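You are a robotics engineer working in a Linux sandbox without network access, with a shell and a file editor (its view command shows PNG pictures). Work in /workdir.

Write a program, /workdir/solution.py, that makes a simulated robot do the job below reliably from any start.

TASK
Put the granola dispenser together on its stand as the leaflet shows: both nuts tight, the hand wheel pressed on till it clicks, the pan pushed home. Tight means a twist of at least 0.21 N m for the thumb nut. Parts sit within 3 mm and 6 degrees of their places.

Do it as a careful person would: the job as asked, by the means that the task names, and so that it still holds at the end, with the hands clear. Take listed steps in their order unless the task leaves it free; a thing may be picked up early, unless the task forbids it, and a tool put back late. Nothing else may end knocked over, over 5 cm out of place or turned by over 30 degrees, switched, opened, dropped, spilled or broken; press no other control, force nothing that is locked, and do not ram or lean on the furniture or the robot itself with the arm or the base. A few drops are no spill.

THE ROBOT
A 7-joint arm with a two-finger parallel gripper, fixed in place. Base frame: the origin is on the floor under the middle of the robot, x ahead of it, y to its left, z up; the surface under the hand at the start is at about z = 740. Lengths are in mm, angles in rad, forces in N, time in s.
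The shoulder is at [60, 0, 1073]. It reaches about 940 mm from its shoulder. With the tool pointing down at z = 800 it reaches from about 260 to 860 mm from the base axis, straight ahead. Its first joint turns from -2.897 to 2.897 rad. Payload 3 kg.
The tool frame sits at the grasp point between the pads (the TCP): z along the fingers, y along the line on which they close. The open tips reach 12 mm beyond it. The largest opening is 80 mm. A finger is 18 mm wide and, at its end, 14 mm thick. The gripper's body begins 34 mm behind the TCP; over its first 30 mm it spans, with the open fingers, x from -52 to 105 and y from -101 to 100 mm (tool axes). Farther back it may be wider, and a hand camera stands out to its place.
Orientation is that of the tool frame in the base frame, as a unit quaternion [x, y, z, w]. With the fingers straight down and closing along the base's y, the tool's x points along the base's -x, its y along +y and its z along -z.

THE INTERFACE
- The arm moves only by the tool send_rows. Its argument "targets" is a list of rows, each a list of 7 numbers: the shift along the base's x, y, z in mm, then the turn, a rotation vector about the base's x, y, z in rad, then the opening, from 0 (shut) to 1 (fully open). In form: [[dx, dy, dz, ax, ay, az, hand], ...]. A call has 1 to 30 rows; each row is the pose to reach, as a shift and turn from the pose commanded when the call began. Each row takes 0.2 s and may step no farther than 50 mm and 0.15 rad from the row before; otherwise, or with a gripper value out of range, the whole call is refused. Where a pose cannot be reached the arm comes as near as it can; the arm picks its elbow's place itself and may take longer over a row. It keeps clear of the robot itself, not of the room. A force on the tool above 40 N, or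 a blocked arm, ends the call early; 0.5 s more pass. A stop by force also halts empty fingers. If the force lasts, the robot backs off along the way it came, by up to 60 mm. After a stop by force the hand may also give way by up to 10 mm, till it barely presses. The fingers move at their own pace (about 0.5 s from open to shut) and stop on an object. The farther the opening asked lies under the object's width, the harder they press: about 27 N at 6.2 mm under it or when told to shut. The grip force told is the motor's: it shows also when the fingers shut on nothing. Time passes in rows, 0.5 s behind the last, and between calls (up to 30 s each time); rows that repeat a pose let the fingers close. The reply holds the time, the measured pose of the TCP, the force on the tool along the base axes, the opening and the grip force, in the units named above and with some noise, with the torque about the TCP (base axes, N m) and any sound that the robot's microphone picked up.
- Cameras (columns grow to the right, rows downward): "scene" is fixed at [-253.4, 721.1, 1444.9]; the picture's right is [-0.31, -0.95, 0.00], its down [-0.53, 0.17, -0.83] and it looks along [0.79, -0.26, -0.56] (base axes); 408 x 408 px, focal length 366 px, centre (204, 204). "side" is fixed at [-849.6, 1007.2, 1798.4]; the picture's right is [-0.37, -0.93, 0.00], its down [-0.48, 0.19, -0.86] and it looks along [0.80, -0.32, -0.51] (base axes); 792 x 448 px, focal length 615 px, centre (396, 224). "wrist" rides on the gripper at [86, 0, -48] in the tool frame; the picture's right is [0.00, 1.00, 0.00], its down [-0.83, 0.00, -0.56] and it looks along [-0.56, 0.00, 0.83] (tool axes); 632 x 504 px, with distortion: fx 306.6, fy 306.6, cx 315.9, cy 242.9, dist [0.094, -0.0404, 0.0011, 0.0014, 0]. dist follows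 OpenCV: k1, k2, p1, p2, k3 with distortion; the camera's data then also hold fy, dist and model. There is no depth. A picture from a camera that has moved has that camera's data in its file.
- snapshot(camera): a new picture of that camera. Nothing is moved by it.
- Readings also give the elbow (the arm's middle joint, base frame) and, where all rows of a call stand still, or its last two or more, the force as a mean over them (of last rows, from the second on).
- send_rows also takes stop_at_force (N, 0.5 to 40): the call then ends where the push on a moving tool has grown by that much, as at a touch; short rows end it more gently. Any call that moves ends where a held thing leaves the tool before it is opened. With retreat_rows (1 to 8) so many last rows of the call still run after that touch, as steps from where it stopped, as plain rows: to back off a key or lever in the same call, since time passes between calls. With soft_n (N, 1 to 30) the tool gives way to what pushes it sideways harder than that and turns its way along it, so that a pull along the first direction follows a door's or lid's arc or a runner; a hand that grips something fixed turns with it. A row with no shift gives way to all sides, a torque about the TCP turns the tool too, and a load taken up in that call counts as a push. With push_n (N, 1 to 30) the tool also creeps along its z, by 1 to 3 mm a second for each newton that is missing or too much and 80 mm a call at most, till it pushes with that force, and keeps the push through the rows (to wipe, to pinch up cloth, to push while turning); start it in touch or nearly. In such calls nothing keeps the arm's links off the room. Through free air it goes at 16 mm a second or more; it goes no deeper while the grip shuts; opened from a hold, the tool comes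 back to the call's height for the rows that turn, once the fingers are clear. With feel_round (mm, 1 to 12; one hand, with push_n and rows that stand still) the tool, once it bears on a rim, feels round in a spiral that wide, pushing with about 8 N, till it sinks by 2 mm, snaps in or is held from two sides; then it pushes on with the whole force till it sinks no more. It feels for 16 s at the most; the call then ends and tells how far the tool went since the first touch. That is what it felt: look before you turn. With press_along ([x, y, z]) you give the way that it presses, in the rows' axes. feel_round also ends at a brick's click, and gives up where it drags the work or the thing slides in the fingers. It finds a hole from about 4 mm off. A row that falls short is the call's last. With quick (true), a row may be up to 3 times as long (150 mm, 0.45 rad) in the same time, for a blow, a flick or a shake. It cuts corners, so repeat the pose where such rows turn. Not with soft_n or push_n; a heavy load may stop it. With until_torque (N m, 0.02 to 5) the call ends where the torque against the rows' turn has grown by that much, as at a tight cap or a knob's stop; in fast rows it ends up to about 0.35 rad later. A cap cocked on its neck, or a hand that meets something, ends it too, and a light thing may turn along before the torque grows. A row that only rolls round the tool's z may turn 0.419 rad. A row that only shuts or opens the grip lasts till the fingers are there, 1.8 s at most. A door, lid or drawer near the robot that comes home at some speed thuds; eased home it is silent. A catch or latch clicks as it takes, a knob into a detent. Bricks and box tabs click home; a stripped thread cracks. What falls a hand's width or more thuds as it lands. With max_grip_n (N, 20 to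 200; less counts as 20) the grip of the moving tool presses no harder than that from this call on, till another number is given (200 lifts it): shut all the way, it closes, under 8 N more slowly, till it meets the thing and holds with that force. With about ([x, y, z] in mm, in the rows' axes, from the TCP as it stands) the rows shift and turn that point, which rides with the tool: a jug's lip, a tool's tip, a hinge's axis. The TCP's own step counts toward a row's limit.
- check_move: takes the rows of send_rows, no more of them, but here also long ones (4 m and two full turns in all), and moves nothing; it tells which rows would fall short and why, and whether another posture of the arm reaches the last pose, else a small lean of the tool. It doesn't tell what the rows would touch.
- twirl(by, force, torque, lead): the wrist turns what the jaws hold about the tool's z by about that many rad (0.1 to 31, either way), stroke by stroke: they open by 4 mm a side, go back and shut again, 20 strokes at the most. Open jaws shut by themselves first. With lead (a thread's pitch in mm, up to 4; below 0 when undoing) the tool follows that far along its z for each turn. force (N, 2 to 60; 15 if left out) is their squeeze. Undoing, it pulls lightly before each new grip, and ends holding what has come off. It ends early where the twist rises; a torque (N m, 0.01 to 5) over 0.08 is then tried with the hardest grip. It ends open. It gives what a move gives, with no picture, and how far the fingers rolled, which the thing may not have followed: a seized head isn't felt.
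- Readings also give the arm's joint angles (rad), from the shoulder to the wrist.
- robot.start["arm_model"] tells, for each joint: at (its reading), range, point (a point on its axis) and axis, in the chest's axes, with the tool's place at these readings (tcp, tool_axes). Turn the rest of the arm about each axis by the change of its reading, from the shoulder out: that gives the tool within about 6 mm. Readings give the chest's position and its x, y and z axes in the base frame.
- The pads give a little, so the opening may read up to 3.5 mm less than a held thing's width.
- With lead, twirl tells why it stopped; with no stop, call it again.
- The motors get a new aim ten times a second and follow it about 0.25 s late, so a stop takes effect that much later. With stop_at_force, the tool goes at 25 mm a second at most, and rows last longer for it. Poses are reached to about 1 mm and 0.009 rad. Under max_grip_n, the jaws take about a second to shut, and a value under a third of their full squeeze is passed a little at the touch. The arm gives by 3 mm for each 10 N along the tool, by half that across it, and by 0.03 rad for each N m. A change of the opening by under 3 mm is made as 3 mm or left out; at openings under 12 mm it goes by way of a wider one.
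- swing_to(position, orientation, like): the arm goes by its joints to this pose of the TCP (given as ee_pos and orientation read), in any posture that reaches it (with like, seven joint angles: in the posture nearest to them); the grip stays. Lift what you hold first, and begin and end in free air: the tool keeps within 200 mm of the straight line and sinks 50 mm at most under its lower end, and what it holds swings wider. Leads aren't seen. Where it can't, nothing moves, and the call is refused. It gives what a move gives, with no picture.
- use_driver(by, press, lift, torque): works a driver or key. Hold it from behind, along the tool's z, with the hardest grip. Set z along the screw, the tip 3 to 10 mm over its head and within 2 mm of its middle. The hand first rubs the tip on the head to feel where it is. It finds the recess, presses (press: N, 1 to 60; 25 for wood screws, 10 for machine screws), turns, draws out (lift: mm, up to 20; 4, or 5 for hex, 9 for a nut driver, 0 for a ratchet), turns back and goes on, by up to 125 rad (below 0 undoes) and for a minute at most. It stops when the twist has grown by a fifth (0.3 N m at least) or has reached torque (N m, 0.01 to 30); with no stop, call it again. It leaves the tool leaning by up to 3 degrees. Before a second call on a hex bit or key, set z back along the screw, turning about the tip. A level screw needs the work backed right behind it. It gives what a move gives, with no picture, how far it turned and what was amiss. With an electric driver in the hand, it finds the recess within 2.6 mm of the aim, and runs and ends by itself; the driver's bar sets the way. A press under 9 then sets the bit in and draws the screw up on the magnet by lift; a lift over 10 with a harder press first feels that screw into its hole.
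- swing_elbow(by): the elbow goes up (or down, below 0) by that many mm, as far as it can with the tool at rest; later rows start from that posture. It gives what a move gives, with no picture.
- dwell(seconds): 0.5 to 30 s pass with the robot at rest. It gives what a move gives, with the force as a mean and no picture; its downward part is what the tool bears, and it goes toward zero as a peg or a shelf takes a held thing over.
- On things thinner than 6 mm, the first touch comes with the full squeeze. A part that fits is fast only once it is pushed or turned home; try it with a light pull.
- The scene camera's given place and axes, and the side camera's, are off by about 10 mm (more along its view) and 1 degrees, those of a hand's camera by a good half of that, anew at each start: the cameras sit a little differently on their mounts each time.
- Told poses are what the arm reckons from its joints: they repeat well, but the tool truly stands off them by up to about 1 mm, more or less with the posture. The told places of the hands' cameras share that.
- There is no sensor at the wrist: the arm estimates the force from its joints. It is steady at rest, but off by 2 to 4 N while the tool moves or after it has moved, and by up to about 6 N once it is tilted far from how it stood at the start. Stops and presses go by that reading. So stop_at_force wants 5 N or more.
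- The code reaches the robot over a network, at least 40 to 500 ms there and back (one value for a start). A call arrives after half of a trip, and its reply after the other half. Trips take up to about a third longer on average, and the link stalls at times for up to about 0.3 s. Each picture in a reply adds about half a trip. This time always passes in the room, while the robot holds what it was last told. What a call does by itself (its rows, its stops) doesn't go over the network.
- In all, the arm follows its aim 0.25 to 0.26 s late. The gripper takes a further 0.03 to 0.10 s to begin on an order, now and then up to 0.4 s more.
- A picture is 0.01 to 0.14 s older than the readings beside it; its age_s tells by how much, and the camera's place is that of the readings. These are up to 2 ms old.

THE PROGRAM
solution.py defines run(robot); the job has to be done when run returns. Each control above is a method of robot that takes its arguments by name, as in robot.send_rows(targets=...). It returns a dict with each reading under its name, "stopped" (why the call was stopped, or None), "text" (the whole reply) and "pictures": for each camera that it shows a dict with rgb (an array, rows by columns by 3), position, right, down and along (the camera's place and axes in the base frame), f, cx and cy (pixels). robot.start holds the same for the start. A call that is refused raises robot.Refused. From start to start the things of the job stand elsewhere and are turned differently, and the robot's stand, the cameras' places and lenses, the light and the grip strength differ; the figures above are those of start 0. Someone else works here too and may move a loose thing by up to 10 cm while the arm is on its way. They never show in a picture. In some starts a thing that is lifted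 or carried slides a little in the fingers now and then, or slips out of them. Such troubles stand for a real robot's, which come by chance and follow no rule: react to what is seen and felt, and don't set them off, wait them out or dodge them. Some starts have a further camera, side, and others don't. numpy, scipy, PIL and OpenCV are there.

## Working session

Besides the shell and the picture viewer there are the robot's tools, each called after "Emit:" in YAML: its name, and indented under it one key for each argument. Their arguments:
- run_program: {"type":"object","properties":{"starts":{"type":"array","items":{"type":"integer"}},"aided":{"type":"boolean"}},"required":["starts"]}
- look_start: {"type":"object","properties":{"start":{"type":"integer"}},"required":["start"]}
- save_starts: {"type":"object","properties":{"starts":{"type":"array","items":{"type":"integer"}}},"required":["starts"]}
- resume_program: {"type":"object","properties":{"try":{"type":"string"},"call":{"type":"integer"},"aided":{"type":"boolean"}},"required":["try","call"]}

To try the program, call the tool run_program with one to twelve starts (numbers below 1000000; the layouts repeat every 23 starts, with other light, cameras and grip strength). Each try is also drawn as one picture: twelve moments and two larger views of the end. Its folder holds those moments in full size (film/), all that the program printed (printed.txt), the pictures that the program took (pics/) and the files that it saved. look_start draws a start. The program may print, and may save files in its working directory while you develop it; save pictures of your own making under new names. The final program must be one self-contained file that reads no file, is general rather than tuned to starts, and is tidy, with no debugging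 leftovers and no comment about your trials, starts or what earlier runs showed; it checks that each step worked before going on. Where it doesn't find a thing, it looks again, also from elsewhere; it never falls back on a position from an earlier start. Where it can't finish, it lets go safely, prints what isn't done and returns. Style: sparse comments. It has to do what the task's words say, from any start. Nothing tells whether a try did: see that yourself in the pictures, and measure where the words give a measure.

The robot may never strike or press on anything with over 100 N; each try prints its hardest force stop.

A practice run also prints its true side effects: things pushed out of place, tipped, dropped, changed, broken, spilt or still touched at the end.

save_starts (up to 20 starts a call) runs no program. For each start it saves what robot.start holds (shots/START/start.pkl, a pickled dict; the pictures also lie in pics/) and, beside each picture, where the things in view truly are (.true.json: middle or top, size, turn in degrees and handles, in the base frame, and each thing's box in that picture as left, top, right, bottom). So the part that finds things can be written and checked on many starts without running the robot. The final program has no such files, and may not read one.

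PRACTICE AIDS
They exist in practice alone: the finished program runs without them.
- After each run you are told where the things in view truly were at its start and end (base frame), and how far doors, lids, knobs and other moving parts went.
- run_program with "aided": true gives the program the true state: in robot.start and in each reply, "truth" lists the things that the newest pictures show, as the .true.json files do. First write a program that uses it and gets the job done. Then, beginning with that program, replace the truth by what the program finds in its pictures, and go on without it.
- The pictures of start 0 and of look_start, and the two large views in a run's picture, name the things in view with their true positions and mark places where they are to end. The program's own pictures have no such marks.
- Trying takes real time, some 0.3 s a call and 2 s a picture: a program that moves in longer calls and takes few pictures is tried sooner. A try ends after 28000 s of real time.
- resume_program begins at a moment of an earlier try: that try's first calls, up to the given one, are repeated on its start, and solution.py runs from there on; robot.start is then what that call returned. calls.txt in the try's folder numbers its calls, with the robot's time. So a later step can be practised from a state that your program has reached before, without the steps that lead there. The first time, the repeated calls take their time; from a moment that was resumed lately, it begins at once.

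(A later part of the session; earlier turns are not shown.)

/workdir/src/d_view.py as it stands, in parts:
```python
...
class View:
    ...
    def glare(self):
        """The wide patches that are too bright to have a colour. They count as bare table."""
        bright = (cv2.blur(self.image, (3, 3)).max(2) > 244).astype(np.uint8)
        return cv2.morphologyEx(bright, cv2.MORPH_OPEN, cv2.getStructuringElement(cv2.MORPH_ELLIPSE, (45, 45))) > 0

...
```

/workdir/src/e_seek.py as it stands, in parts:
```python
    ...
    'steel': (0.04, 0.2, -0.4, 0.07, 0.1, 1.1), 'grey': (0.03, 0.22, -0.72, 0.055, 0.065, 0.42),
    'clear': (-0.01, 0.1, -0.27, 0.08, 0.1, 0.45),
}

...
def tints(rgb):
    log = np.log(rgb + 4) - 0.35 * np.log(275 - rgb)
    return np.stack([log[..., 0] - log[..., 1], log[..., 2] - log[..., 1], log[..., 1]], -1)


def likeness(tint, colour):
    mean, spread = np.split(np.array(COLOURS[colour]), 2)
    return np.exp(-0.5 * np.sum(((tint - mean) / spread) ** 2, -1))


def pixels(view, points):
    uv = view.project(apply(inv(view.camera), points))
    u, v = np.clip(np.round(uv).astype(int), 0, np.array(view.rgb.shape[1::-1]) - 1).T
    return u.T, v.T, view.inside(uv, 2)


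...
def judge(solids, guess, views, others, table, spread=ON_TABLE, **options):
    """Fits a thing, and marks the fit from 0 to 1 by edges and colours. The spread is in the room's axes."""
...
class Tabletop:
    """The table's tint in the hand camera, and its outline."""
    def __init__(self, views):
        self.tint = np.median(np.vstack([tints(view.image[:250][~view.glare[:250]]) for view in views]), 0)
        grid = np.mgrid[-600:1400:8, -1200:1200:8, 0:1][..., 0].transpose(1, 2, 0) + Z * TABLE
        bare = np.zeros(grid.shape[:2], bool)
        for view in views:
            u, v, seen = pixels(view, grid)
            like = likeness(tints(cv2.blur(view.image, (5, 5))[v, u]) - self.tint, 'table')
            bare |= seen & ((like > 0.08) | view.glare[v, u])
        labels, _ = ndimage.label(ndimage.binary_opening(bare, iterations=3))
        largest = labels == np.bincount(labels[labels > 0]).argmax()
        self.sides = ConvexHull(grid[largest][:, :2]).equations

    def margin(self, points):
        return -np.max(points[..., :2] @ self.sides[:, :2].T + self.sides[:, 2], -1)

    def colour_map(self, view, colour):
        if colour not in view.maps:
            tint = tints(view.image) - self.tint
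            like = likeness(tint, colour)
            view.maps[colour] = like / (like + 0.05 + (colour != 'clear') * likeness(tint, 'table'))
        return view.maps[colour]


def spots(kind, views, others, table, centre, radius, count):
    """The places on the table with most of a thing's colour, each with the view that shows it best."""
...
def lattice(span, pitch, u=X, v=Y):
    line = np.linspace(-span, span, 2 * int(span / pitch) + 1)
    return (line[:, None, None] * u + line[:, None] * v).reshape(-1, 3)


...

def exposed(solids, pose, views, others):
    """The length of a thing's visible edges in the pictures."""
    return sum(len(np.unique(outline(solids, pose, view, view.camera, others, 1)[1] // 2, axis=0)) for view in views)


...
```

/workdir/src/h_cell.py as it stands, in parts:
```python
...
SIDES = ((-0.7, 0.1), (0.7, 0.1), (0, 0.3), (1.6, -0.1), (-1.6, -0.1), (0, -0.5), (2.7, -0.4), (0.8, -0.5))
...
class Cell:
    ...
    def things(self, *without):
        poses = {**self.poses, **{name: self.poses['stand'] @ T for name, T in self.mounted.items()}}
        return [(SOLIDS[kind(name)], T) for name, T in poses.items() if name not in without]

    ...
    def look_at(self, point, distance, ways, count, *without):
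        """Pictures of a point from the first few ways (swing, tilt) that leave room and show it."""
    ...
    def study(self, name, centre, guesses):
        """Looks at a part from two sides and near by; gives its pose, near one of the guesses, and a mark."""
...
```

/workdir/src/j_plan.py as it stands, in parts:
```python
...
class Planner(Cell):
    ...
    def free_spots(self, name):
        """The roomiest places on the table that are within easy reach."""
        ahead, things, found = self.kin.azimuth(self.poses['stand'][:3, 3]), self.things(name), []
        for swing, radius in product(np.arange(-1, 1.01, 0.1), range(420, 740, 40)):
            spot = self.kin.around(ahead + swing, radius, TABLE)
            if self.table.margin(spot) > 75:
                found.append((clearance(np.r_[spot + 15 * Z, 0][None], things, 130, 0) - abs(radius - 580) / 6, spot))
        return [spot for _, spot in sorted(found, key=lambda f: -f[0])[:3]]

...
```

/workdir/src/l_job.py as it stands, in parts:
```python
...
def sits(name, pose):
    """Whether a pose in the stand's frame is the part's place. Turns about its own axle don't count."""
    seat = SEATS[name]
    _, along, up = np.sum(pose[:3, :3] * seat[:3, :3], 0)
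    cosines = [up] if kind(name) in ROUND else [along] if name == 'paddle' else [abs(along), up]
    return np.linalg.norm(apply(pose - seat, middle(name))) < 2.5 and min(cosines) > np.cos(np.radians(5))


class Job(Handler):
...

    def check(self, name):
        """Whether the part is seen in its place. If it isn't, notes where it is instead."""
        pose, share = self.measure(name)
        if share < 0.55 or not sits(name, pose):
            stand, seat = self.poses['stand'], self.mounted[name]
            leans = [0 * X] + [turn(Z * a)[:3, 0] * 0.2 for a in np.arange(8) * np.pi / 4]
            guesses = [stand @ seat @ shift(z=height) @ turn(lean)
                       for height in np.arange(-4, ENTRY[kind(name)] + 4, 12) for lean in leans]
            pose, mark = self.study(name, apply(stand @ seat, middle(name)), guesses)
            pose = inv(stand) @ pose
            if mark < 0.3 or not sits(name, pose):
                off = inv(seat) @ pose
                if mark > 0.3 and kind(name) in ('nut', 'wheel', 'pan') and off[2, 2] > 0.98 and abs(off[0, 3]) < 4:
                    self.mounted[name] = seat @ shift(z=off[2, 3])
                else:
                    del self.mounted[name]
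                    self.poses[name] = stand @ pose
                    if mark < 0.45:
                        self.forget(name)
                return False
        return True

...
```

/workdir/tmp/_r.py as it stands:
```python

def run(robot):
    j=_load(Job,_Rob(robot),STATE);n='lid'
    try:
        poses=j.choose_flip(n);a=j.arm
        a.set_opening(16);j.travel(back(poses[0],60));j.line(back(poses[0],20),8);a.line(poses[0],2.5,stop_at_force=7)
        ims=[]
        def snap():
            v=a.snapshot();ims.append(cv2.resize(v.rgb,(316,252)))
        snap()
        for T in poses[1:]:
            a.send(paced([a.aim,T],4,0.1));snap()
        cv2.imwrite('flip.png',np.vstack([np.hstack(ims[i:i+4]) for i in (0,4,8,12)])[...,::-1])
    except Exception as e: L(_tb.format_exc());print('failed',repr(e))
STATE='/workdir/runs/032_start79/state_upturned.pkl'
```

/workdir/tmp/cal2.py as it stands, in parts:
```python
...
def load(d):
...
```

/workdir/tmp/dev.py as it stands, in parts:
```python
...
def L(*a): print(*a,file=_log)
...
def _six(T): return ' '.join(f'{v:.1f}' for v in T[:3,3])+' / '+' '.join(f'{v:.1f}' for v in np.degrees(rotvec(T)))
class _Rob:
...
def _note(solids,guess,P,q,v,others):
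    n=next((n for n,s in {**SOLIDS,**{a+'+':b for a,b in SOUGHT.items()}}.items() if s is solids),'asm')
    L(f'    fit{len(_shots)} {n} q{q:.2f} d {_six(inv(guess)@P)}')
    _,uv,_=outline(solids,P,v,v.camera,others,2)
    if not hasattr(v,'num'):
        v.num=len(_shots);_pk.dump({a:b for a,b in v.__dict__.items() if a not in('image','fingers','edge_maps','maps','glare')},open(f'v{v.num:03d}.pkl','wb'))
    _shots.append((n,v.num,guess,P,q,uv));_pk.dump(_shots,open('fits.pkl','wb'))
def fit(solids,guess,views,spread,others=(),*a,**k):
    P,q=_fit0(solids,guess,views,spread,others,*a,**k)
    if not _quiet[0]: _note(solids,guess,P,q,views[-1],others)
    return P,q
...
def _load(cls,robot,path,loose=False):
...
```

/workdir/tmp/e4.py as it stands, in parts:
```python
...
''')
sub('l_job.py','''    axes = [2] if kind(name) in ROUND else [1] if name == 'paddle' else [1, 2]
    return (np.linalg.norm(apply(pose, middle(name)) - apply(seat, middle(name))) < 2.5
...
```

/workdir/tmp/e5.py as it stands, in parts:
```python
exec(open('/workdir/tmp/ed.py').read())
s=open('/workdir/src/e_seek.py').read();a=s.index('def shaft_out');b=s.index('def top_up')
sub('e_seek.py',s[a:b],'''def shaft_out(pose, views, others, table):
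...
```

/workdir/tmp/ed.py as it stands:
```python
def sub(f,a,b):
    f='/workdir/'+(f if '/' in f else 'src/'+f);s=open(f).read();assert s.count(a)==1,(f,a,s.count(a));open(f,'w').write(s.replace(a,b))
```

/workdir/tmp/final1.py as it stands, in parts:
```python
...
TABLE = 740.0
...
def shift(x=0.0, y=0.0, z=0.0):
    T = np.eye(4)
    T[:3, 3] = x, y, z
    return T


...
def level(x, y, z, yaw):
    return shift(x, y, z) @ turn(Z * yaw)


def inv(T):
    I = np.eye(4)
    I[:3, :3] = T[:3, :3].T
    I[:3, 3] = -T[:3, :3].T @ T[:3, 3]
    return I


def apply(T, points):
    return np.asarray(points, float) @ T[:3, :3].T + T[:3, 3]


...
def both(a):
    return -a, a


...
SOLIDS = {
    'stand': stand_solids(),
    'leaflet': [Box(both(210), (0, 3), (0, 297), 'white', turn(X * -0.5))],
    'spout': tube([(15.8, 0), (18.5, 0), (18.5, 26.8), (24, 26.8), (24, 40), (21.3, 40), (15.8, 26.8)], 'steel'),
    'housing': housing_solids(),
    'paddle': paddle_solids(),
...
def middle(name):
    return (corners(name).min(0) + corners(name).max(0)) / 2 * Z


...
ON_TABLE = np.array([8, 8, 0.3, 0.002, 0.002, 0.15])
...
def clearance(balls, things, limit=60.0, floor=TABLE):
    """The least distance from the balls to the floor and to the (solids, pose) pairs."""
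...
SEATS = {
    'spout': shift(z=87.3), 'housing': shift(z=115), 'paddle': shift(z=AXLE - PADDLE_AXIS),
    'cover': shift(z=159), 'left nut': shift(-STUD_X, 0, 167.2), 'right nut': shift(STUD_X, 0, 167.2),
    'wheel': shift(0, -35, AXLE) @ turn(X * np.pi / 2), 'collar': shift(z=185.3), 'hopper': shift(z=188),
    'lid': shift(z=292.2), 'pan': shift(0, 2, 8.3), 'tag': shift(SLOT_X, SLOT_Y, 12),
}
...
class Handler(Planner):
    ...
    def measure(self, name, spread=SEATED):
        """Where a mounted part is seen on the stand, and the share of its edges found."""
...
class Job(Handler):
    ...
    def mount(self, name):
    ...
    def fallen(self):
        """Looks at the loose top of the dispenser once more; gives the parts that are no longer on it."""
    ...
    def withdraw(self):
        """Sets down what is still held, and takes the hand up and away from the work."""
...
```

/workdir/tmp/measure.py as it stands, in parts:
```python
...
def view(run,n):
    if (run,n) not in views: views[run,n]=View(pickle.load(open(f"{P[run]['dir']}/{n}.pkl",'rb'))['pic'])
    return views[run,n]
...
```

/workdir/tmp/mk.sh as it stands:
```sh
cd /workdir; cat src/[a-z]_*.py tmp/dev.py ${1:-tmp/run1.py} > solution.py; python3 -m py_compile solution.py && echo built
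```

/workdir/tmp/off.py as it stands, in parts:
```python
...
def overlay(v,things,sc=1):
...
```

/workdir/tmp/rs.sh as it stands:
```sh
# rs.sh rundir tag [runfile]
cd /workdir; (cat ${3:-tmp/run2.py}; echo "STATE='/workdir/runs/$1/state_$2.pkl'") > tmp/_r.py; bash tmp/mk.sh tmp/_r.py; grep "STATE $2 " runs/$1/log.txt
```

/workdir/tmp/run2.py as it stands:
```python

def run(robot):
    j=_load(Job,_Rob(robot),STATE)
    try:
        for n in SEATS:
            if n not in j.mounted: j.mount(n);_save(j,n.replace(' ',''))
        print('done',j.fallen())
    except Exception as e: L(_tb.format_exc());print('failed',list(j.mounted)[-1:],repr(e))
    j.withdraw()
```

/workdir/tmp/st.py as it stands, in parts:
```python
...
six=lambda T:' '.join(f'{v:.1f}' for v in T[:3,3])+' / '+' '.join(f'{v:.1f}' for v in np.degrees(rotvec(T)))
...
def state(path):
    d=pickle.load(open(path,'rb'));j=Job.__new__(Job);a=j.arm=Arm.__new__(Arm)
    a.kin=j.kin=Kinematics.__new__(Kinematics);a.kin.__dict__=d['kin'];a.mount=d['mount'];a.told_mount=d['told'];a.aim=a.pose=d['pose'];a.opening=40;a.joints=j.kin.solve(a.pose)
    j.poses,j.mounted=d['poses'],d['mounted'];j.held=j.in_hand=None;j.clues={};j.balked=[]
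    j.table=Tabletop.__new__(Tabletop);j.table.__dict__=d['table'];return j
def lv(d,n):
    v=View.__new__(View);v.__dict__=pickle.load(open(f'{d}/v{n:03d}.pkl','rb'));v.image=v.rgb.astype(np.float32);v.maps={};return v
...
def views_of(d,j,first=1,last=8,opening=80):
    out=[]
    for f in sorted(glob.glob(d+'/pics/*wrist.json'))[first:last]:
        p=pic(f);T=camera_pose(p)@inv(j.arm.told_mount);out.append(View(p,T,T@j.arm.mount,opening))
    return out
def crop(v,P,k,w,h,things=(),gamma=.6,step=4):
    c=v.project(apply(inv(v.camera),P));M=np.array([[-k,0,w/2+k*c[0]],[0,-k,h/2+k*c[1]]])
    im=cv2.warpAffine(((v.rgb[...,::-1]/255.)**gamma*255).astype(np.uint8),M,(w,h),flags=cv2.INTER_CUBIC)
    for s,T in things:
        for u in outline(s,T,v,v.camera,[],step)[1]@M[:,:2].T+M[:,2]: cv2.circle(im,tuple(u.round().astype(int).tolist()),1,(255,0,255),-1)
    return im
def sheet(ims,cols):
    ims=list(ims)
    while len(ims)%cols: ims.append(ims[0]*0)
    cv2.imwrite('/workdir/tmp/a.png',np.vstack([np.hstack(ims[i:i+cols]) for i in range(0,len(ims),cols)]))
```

```bash
cd /workdir; cat > tmp/run3.py <<'E'

def run(robot):
    j=_load(Job,_Rob(robot),STATE)
    seat=j.poses['stand']@SEATS['tag'];out=[]
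    for way in ((0,0.3),(0,0.5),(-0.3,0.4),(0.3,0.4),(-0.7,0.1)):
        vs=j.look_at(apply(seat,middle('tag')),170,[way],1,'tag')
        L(way,[_six(inv(seat)@v.camera) for v in vs])
        for v in vs: _note(SOLIDS['tag'],seat,seat,0,v,[])
E
bash tmp/rs.sh 041_start242 tag tmp/run3.py
```

```text
built
STATE tag call 450
```

Emit:
resume_program:
  try: "041_start242"
  call: 450

```text
start 242: the program ran to its end; ended at 995 s after 14 calls; force stops 0; side effects: none; picture: runs/042_start242/film.png
truly, at the start (base frame, mm): steel spout middle [485.0, 331.0, 760.0], turned -68.0 degrees; wheel housing middle [340.0, 546.0, 762.0], turned -70.0 degrees; housing cover middle [379.0, 663.0, 760.0], turned -46.0 degrees; paddle wheel middle [504.0, 554.0, 761.0], turned -62.0 degrees; sealing collar middle [598.0, 181.0, 751.0], turned -35.0 degrees; clear hopper middle [830.0, 313.0, 799.0], turned -46.0 degrees; hopper lid middle [898.0, 174.0, 756.0], turned -46.0 degrees; spill pan middle [464.0, 724.0, 748.0], turned 51.0 degrees; granola name tag middle [560.0, 623.0, 764.0], turned -55.0 degrees; thumb nut middle [802.0, 117.0, 747.0], turned -38.0 degrees; thumb nut middle [736.0, 59.0, 747.0], turned -23.0 degrees; black hand wheel middle [643.0, 113.0, 753.0], turned -35.0 degrees
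truly, at the end (base frame, mm): steel spout middle [640.0, 400.0, 847.0], turned -113.0 degrees; wheel housing middle [640.0, 399.0, 877.0], turned -45.0 degrees; housing cover middle [640.0, 399.0, 919.0], turned -45.0 degrees; paddle wheel middle [634.0, 392.0, 892.0], turned -44.0 degrees; sealing collar middle [641.0, 399.0, 937.0], turned -18.0 degrees; clear hopper middle [641.0, 399.0, 984.0], turned 45.0 degrees; hopper lid middle [640.0, 399.0, 1048.0], turned -30.0 degrees; spill pan middle [634.0, 394.0, 756.0], turned -45.0 degrees; granola name tag middle [535.0, 417.0, 778.0], turned -45.0 degrees; thumb nut middle [685.0, 354.0, 915.0], turned 119.0 degrees; thumb nut middle [595.0, 445.0, 915.0], turned 146.0 degrees; black hand wheel middle [607.0, 364.0, 892.0], turned -44.0 degrees; card block middle [534.0, 592.0, 747.0], turned -44.0 degrees; draining block middle [829.0, 313.0, 751.0], turned -47.0 degrees; granola dispenser leaflet middle [673.0, 772.0, 873.0], turned -44.0 degrees
```

```bash
cd /workdir; grep -v "#" runs/042_start242/log.txt | cut -c1-160; cat > tmp/q2.py <<'E'
exec(open('/workdir/tmp/st.py').read())
d='/workdir/runs/042_start242'
F=pickle.load(open(d+'/fits.pkl','rb'));j=state('/workdir/runs/041_start242/state_tag.pkl')
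S=j.poses['stand']@SEATS['tag']
sheet([crop(lv(d,f[1]),apply(S,Z*22),3,400,400,[(SOLIDS['tag'],S)],step=3) for f in F],3)
E
python3 tmp/q2.py
```

```text
RESUME off by (np.float64(0.39023535160243333), np.float64(0.00015800009708568866))
(0, 0.3) ['-8.9 -133.4 126.4 / 4.5 160.3 77.5']
    fit0 tag q0.00 d 0.0 0.0 0.0 / 0.0 0.0 0.0
(0, 0.5) ['-9.4 -151.6 97.5 / 4.0 151.7 92.6']
    fit1 tag q0.00 d 0.0 0.0 0.0 / 0.0 0.0 0.0
POSTURE now [1.01, 0.45, -0.28, 2.29, -0.29, 0.05, 0.64] want [0.77, 0.44, -0.09, 2.25, -0.71, 0.1, 0.97]
POSTURE got [0.79, 0.44, -0.11, 2.25, -0.68, 0.1, 0.94]
(-0.3, 0.4) ['-50.5 -134.1 112.0 / 26.1 147.6 80.0']
    fit2 tag q0.00 d 0.0 0.0 0.0 / 0.0 0.0 0.0
POSTURE now [-0.06, 0.38, 0.64, 2.42, -0.44, 0.06, -0.09] want [0.69, 0.29, 0.07, 2.38, 0.8, 0.12, -1.05]
POSTURE got [0.67, 0.29, 0.09, 2.39, 0.76, 0.12, -1.02]
(0.3, 0.4) ['43.5 -179.5 140.2 / 18.8 -151.8 -82.3']
    fit3 tag q0.00 d 0.0 0.0 0.0 / 0.0 0.0 0.0
POSTURE now [1.27, 0.41, -0.48, 2.1, 0.19, 0.62, 0.64] want [0.79, 0.36, -0.01, 2.1, -0.12, 0.61, 0.85]
POSTURE got [0.79, 0.36, -0.0, 2.1, -0.12, 0.61, 0.86]
(-0.7, 0.1) ['-97.2 -103.0 188.5 / 57.1 145.5 52.8']
    fit4 tag q0.00 d 0.0 0.0 0.0 / 0.0 0.0 0.0
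```

View /workdir/tmp/a.png

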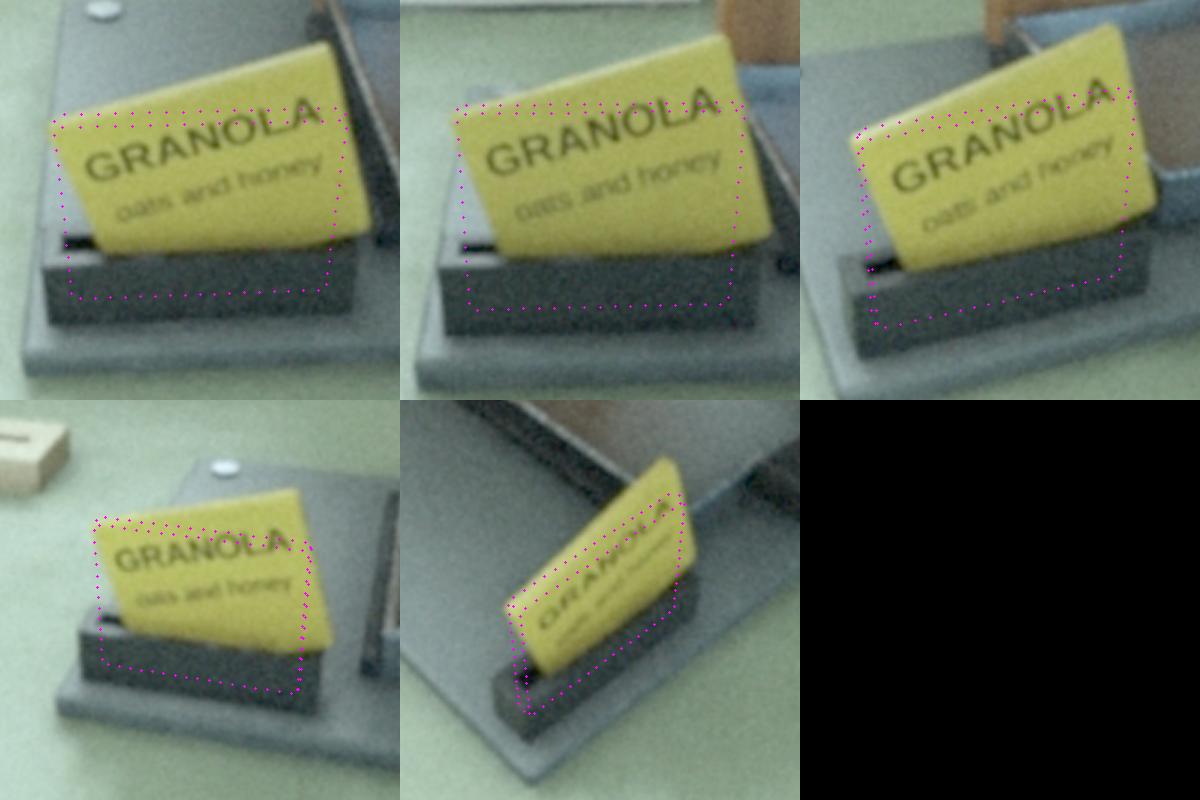

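```bash
cd /workdir; cat > tmp/e1.py <<'E'
exec(open('/workdir/tmp/ed.py').read())
sub('e_seek.py','''def exposed(solids, pose, views, others):''','''def top_edge(view, table, seat):
    """How far the tag's top edge stands over its place, near either end."""
    heights = np.arange(-6, 16, 0.2)
    far = -2 * np.sign(apply(inv(seat), view.camera[:3, 3])[1])
    u, v, _ = pixels(view, apply(seat, [[(x, far, 40 + z) for z in heights] for x in both(17)]))
    return heights[0] + 0.2 * table.colour_map(view, 'yellow')[v, u].sum(1)


def exposed(solids, pose, views, others):''')
sub('l_job.py','''    def check(self, name):
        """Whether the part is seen in its place. If it isn't, notes where it is instead."""
        pose, share = self.measure(name)
        if share < 0.55 or not sits(name, pose):
''','''    def looks_right(self, name):
        """Judges a mounted part by one picture; the tag by one of its face, since its edge hides a tilt."""
        if name == 'tag':
            seat = self.poses['stand'] @ SEATS[name]
            views = self.look_at(apply(seat, middle(name)), 170, ((0, 0.3), *SIDES), 1, name)
            return any(np.abs(top_edge(view, self.table, seat)).max() < 3.5 for view in views)
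        pose, share = self.measure(name)
        return share >= 0.55 and sits(name, pose)

    def check(self, name):
        """Whether the part is seen in its place. If it isn't, notes where it is instead."""
        if not self.looks_right(name):
''')
E
python3 tmp/e1.py; cat > tmp/q2.py <<'E'
exec(open('/workdir/tmp/st.py').read())
d='/workdir/runs/042_start242'
F=pickle.load(open(d+'/fits.pkl','rb'));j=state('/workdir/runs/041_start242/state_tag.pkl')
S=j.poses['stand']@SEATS['tag']
for f in F: print(top_edge(lv(d,f[1]),j.table,S))
print(j.study.__name__)
E
python3 tmp/q2.py
cat > tmp/q3.py <<'E'
exec(open('/workdir/tmp/st.py').read())
d='/workdir/runs/041_start210';j=state(d+'/state_survey.pkl');vs=views_of(d,j,1,4)
P=level(487,689,740,np.radians(43))@shift(y=10.3)
print('tint',j.table.tint,'margin',j.table.margin(P[:3,3]))
oth=j.things()
print([p[:2].round().tolist() for p,_ in spots('pan',vs,oth,j.table,j.poses['stand'][:3,3],520,12)])
T,m=judge(SOLIDS['pan'],P,vs,oth,j.table);print(six(T),m,fit(SOLIDS['pan'],T,vs,ON_TABLE,oth)[1])
for v in vs:
    u,w,s=pixels(v,apply(T,lattice(30,15)+2*Z));print(s.sum(),np.round((tints(v.image[w,u])-j.table.tint).mean(0),2),v.image[w,u].mean(0).round())
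sheet([overlay(v,[(SOLIDS['pan'],T)]) for v in vs[1:]],2)
E
timeout 100 python3 tmp/q3.py; grep -E "seek pan|study ->" runs/041_start210/log.txt | cut -c1-110 | sed -n 1,30p
```

```text
[ 1.00508575 10.09540644]
[ 0.96388103 10.18431187]
[ 0.98936388 10.62963725]
[ 1.05519855 10.82897953]
[ 2.06904889 11.87166091]
study
tint [ 0.13091278 -0.43999553  3.448276  ] margin -59.72526516264941
[[561.0, 520.0], [481.0, 584.0], [481.0, 440.0], [449.0, 544.0], [473.0, 384.0], [521.0, 488.0], [1129.0, 128.0], [449.0, 488.0], [529.0, 600.0], [1145.0, 176.0], [1097.0, 88.0], [401.0, 568.0]]
480.3 696.1 739.9 / -0.0 0.1 43.3 0.7483690773440244 0.7670299727520435
0 [ 0.12  0.   -1.06] [91. 76. 51.]
25 [0.12 0.24 0.34] [221. 197. 176.]
25 [-0.13  0.44  1.05] [255. 255. 254.]
    seek pan 0.40 486.5 600.5 740.0 / 0.0 -0.0 -138.0
    seek pan 0.39 557.3 459.1 740.0 / 0.0 0.0 -20.1
study -> (np.float64(0.93), 'tip', 0, '407.6 640.2 739.9 / -0.0 -0.2 135.1')
    seek pan 0.37 1286.7 213.2 740.0 / -0.0 0.0 36.9
    seek pan 0.49 552.1 479.2 785.0 / -101.7 40.7 101.7
    seek pan 0.51 585.4 457.0 747.5 / 0.0 -0.0 -44.9
    seek pan 0.68 559.4 494.1 792.5 / 36.0 84.7 -36.0
study -> (np.float64(0.47), 'tip', 167, '572.5 461.7 766.6 / -162.2 72.9 19.8')
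    seek pan 0.54 585.3 457.3 868.9 / -166.4 68.6 0.0
    seek pan 0.18 384.5 408.1 740.0 / 0.0 0.0 -131.7
    seek pan 0.42 528.1 446.7 809.6 / 84.5 -36.0 -36.1
    seek pan 0.54 613.0 374.1 747.3 / -0.0 0.0 45.2
    seek pan 0.71 615.3 377.9 761.6 / -166.5 68.3 0.0
study -> (np.float64(0.54), 'tip', 0, '617.8 383.6 739.7 / -0.1 -0.0 134.8')
    seek pan 0.51 566.6 470.4 924.0 / 80.3 -48.2 -48.2
    seek pan 0.28 517.7 441.1 740.0 / 0.0 0.0 63.4
    seek pan 0.43 468.2 589.6 785.0 / -56.7 76.4 56.7
    seek pan 0.53 660.4 342.8 854.3 / -0.0 0.0 45.5
    seek pan 0.62 698.7 335.0 792.5 / 35.4 84.8 -35.4
study -> (np.float64(0.27), 'tip', 5, '688.3 347.7 754.8 / 2.9 4.5 -76.1')
    seek pan 0.61 665.2 344.7 868.9 / -166.3 68.8 0.1
study -> (np.float64(0.42), 'tip', 1, '663.3 365.6 869.6 / 1.6 0.7 135.7')
    seek pan 0.08 416.7 462.5 740.0 / 0.0 0.0 -39.7
    seek pan 0.31 402.1 526.4 809.6 / 79.8 -49.4 -49.4
    seek pan 0.31 611.6 457.1 854.6 / 0.0 -0.0 -44.8
    seek pan 0.31 611.6 457.1 854.6 / 0.0 -0.0 -44.8
    seek pan 0.09 512.9 465.8 740.0 / 0.0 -0.0 55.7
    seek pan 0.45 507.1 625.9 809.6 / 34.9 -106.5 -106.4
    seek pan 0.34 472.4 595.7 739.9 / -0.0 0.0 52.3
    seek pan 0.47 384.2 563.4 809.6 / 35.9 -105.7 -105.7
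```

View /workdir/tmp/a.png

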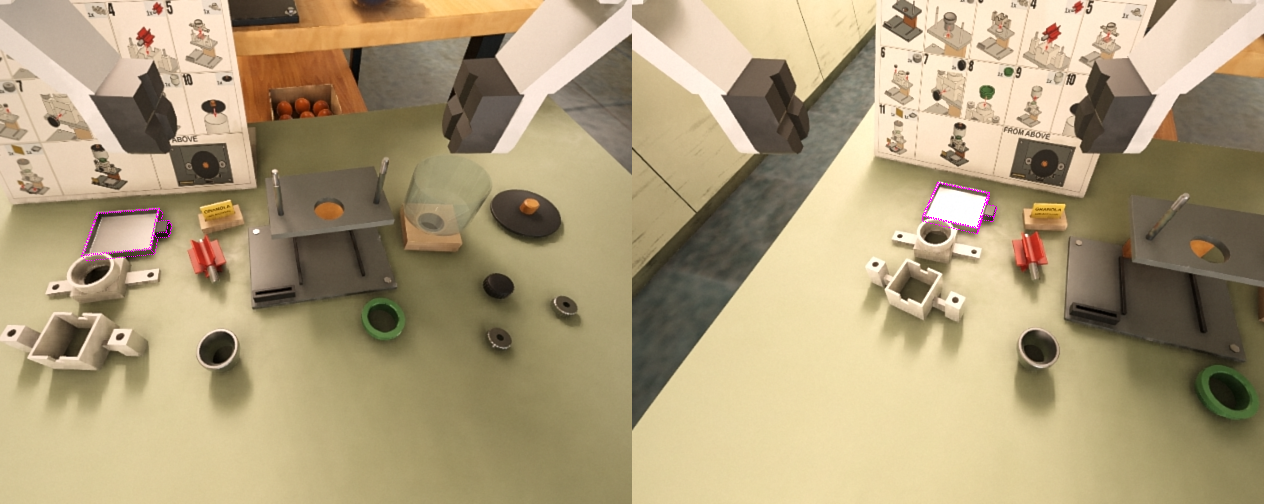

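```bash
cd /workdir; cat > tmp/q3.py <<'E'
exec(open('/workdir/tmp/st.py').read())
j=state('/workdir/runs/041_start210/state_survey.pkl')
grid = np.mgrid[-600:1400:8, -1200:1200:8, 0:1][..., 0].transpose(1, 2, 0) + Z * TABLE
def hull(views,tint,scale):
    bare = np.zeros(grid.shape[:2], bool)
    for view in views:
        u, v, seen = pixels(view, grid)
        like = likeness((tints(cv2.blur(view.image, (5, 5))[v, u]) - tint)*scale, 'table')
        bare |= seen & ((like > 0.08) | view.glare[v, u])
    labels, _ = ndimage.label(ndimage.binary_opening(bare, iterations=3))
    largest = labels == np.bincount(labels[labels > 0]).argmax()
    return ConvexHull(grid[largest][:, :2])
for d in sorted(glob.glob('/workdir/runs/041_*')+glob.glob('/workdir/runs/036_*')):
    vs=views_of(d,j,1,4);t=Tabletop(vs)
    if '210' in d:
        v=vs[2]
        for P in ((300,400),(330,720),(420,760),(520,740),(250,650),(600,150)):
            u,w,s=pixels(v,np.array([[*P,740.]]));print(P,s,np.round(tints(cv2.blur(v.image,(5,5))[w,u])-t.tint,2),v.rgb[w,u])
    print(d[-3:],[round(hull(vs,t.tint,np.array(s)).volume/1e4) for s in ((1,1,1),(1,1,.5),(.7,.7,.5),(.5,.5,.5))])
E
timeout 200 python3 tmp/q3.py; grep -n -B2 -A3 -iE "above 40|over 40|40 N" runs/041_start241/log.txt | cut -c1-260 | head -20
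```

```text
100 [82, 85, 87, 89]
101 [90, 90, 91, 111]
102 [92, 93, 94, 142]
103 [89, 94, 99, 104]
104 [83, 84, 88, 137]
105 [90, 91, 92, 95]
106 [96, 96, 98, 142]
107 [89, 90, 91, 143]
108 [82, 83, 84, 84]
109 [89, 90, 91, 94]
110 [91, 92, 93, 94]
111 [99, 100, 101, 123]
108 [83, 83, 84, 84]
204 [79, 87, 90, 92]
(300, 400) [ True] [[ 0.08 -0.04  0.54]] [[235 218 168]]
(330, 720) [ True] [[ 0.1  -0.03  0.59]] [[242 224 174]]
(420, 760) [ True] [[0.05 0.   0.28]] [[209 191 143]]
(520, 740) [ True] [[ 0.04  0.19 -0.2 ]] [[230 212 189]]
(250, 650) [ True] [[ 0.12 -0.03  0.64]] [[245 227 180]]
(600, 150) [False] [[-0.02 -0.02 -0.29]] [[140 128  88]]
210 [65, 68, 83, 94]
213 [86, 87, 87, 89]
214 [89, 89, 90, 136]
222 [87, 89, 90, 91]
224 [91, 92, 95, 149]
241 [89, 89, 91, 92]
242 [83, 88, 91, 95]
243 [92, 93, 95, 115]
258 [93, 93, 94, 96]
263 [92, 92, 93, 99]
715-  #430 send_5 {'stop_at_force': 8} t865 p[427.5, 737.1, 786.5] F[0.2, -0.3, 0.4] T[0.0, -0.16, -0.08] o18.4 g0.0 
716-  #431 send_13 {'stop_at_force': 7} t868 p[434.2, 745.1, 758.8] F[-0.6, 1.2, 0.8] T[0.0, -0.26, -0.08] o18.4 g0.1 
717:  #432 send_3  t870 p[434.0, 744.7, 758.8] F[1.2, 1.2, 0.7] T[-0.02, -0.01, -0.05] o2.7 g26.9 stopped in row 1: the force on the tool passed its limit at 40 N (the readings are from after the stop)
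718-grasp -> (True, 't20/a0 w2.5')
719-  #433 send_10  t872 p[398.6, 683.0, 758.9] F[0.5, -0.9, 2.1] T[0.22, -0.13, -0.15] o2.7 g27.0 
720-  #434 send_3  t874 p[398.7, 683.0, 758.9] F[0.8, -1.0, 2.0] T[0.2, -0.1, -0.13] o18.6 g0.2 
```

```bash
cd /workdir; cat > tmp/e2.py <<'E'
exec(open('/workdir/tmp/ed.py').read())
sub('e_seek.py',"""    'clear': (-0.01, 0.1, -0.27, 0.08, 0.1, 0.45),
""","""    'clear': (-0.01, 0.1, -0.27, 0.08, 0.1, 0.45), 'table in any light': (0, 0, 0, 0.05, 0.064, 0.9),
""")
sub('e_seek.py',"[v, u]) - self.tint, 'table')\n            bare","[v, u]) - self.tint, 'table in any light')\n            bare")
sub('j_plan.py',"""            if self.table.margin(spot) > 75:
                found.append((clearance(np.r_[spot + 15 * Z, 0][None], things, 130, 0) - abs(radius - 580) / 6, spot))
""","""            margin = self.table.margin(spot)
            if margin > 75:
                room = clearance(np.r_[spot + 15 * Z, 0][None], things, min(130, 0.7 * margin), 0)
                found.append((room - abs(radius - 580) / 6, spot))
""")
E
python3 tmp/e2.py; cat > tmp/run3.py <<'E'

def run(robot):
    j=_load(Job,_Rob(robot),STATE)
    j.mount('tag');print('done',j.fallen());j.withdraw()
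E
bash tmp/rs.sh 041_start242 tag tmp/run3.py; cat > tmp/q4.py <<'E'
exec(open('/workdir/tmp/st.py').read())
for d in sorted(glob.glob('/workdir/runs/041_*'))[:8]:
    j=state(d+'/state_survey.pkl');j.table=Tabletop(views_of(d,j,1,4))
    print(d[-3:],[(p[:2].round().tolist(),round(j.table.margin(p)),round(clearance(np.r_[p+15*Z,0][None],j.things('spout'),200,0))) for p in j.free_spots('spout')])
E
timeout 100 python3 tmp/q4.py
```

```text
built
STATE tag call 450
108 [([310.0, 433.0], 193, 138), ([568.0, 184.0], 216, 118), ([352.0, 406.0], 206, 124)]
204 [([498.0, 241.0], 201, 133), ([472.0, 284.0], 210, 126), ([441.0, 323.0], 214, 119)]
210 [([442.0, 323.0], 209, 120), ([407.0, 360.0], 208, 119), ([203.0, 521.0], 163, 111)]
213 [([506.0, 112.0], 185, 136), ([530.0, 170.0], 208, 119), ([545.0, 122.0], 223, 115)]
214 [([369.0, 393.0], 222, 137), ([328.0, 422.0], 214, 124), ([379.0, 331.0], 185, 154)]
222 [([472.0, 283.0], 210, 120), ([442.0, 323.0], 215, 119), ([411.0, 297.0], 175, 159)]
224 [([370.0, 393.0], 219, 130), ([472.0, 284.0], 217, 127), ([379.0, 331.0], 184, 159)]
241 [([498.0, 241.0], 203, 131), ([472.0, 283.0], 212, 126), ([680.0, 2.0], 171, 131)]
```

Emit:
resume_program:
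  try: "041_start242"
  call: 450

```text
start 242: the program ran to its end; ended at 1047 s after 35 calls; force stops 0; side effects: none; picture: runs/043_start242/film.png
truly, at the start (base frame, mm): steel spout middle [485.0, 331.0, 760.0], turned -68.0 degrees; wheel housing middle [340.0, 546.0, 762.0], turned -70.0 degrees; housing cover middle [379.0, 663.0, 760.0], turned -46.0 degrees; paddle wheel middle [504.0, 554.0, 761.0], turned -62.0 degrees; sealing collar middle [598.0, 181.0, 751.0], turned -35.0 degrees; clear hopper middle [830.0, 313.0, 799.0], turned -46.0 degrees; hopper lid middle [898.0, 174.0, 756.0], turned -46.0 degrees; spill pan middle [464.0, 724.0, 748.0], turned 51.0 degrees; granola name tag middle [560.0, 623.0, 764.0], turned -55.0 degrees; thumb nut middle [802.0, 117.0, 747.0], turned -38.0 degrees; thumb nut middle [736.0, 59.0, 747.0], turned -23.0 degrees; black hand wheel middle [643.0, 113.0, 753.0], turned -35.0 degrees
truly, at the end (base frame, mm): steel spout middle [640.0, 400.0, 847.0], turned -113.0 degrees; wheel housing middle [640.0, 399.0, 877.0], turned -45.0 degrees; housing cover middle [640.0, 399.0, 919.0], turned -45.0 degrees; sealing collar middle [641.0, 399.0, 937.0], turned -18.0 degrees; clear hopper middle [641.0, 399.0, 984.0], turned 45.0 degrees; hopper lid middle [640.0, 399.0, 1048.0], turned -30.0 degrees; spill pan middle [634.0, 394.0, 756.0], turned -45.0 degrees; granola name tag middle [534.0, 419.0, 772.0], turned -45.0 degrees; thumb nut middle [685.0, 354.0, 915.0], turned 119.0 degrees; thumb nut middle [595.0, 445.0, 915.0], turned 146.0 degrees; black hand wheel middle [607.0, 364.0, 892.0], turned -44.0 degrees
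done []
```

```bash
cd /workdir; grep -v "#" $(ls -d runs/*start242 | tail -1)/log.txt | sed 's/np.float64//g' | cut -c1-130 | grep -v "fit"
```

```text
RESUME off by ((0.40408102667729723), (0.00015800009708568866))
check tag
study tag
study -> ((0.71), 'tip', 17, '539.9 412.6 758.0 / -6.2 -15.9 -44.6')
check -> False
pick tag
grasp tag tag
grasp -> (True, 't-30/a0 w4')
insert 2.0
POSTURE now [0.5, 0.67, 0.41, 1.81, -0.97, 1.01, -0.86] want [0.89, 0.62, -0.04, 1.84, -0.69, 0.85, -0.99]
POSTURE got [0.87, 0.62, -0.02, 1.84, -0.7, 0.86, -0.99]
sight
sight -> in hand 1.8 0.0 -0.4 / 0.0 0.0 0.0 stand 639.8 400.0 739.7 / 0.2 0.1 -44.9
sight
sight -> in hand 2.4 -0.0 0.6 / 0.0 0.0 0.0 stand 640.0 400.1 739.7 / 0.2 0.1 -44.6
lower 11.5
lower -> ((12.02152831995597), '0.1 0.5 12.0 / 0.3 -0.2 -0.1')
feel
feel -> ((-0.2195411183142042), '1.6 0.5 -0.2 / -0.5 -0.7 -0.3')
check tag
check -> True
study lid
study -> ((0.79), 'tip', 0, '639.8 398.6 1031.8 / 0.3 -0.3 30.4')
```

```bash
cd /workdir; cat src/[a-z]_*.py > solution.py; cp solution.py tmp/final2.py; python3 -m py_compile solution.py && echo ok; awk 'length>120' solution.py; wc -l solution.py; grep -nE "open\(|pickle|truth|print\(" solution.py; python3 -m pyflakes solution.py 2>&1 | head
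```

```text
ok
2065 solution.py
2062:        print(f'Stopped: {error}.')
2065:        print(f"Not done: {', '.join(todo)}." if todo else 'The dispenser is put together.')
python3.13: No module named pyflakes
```

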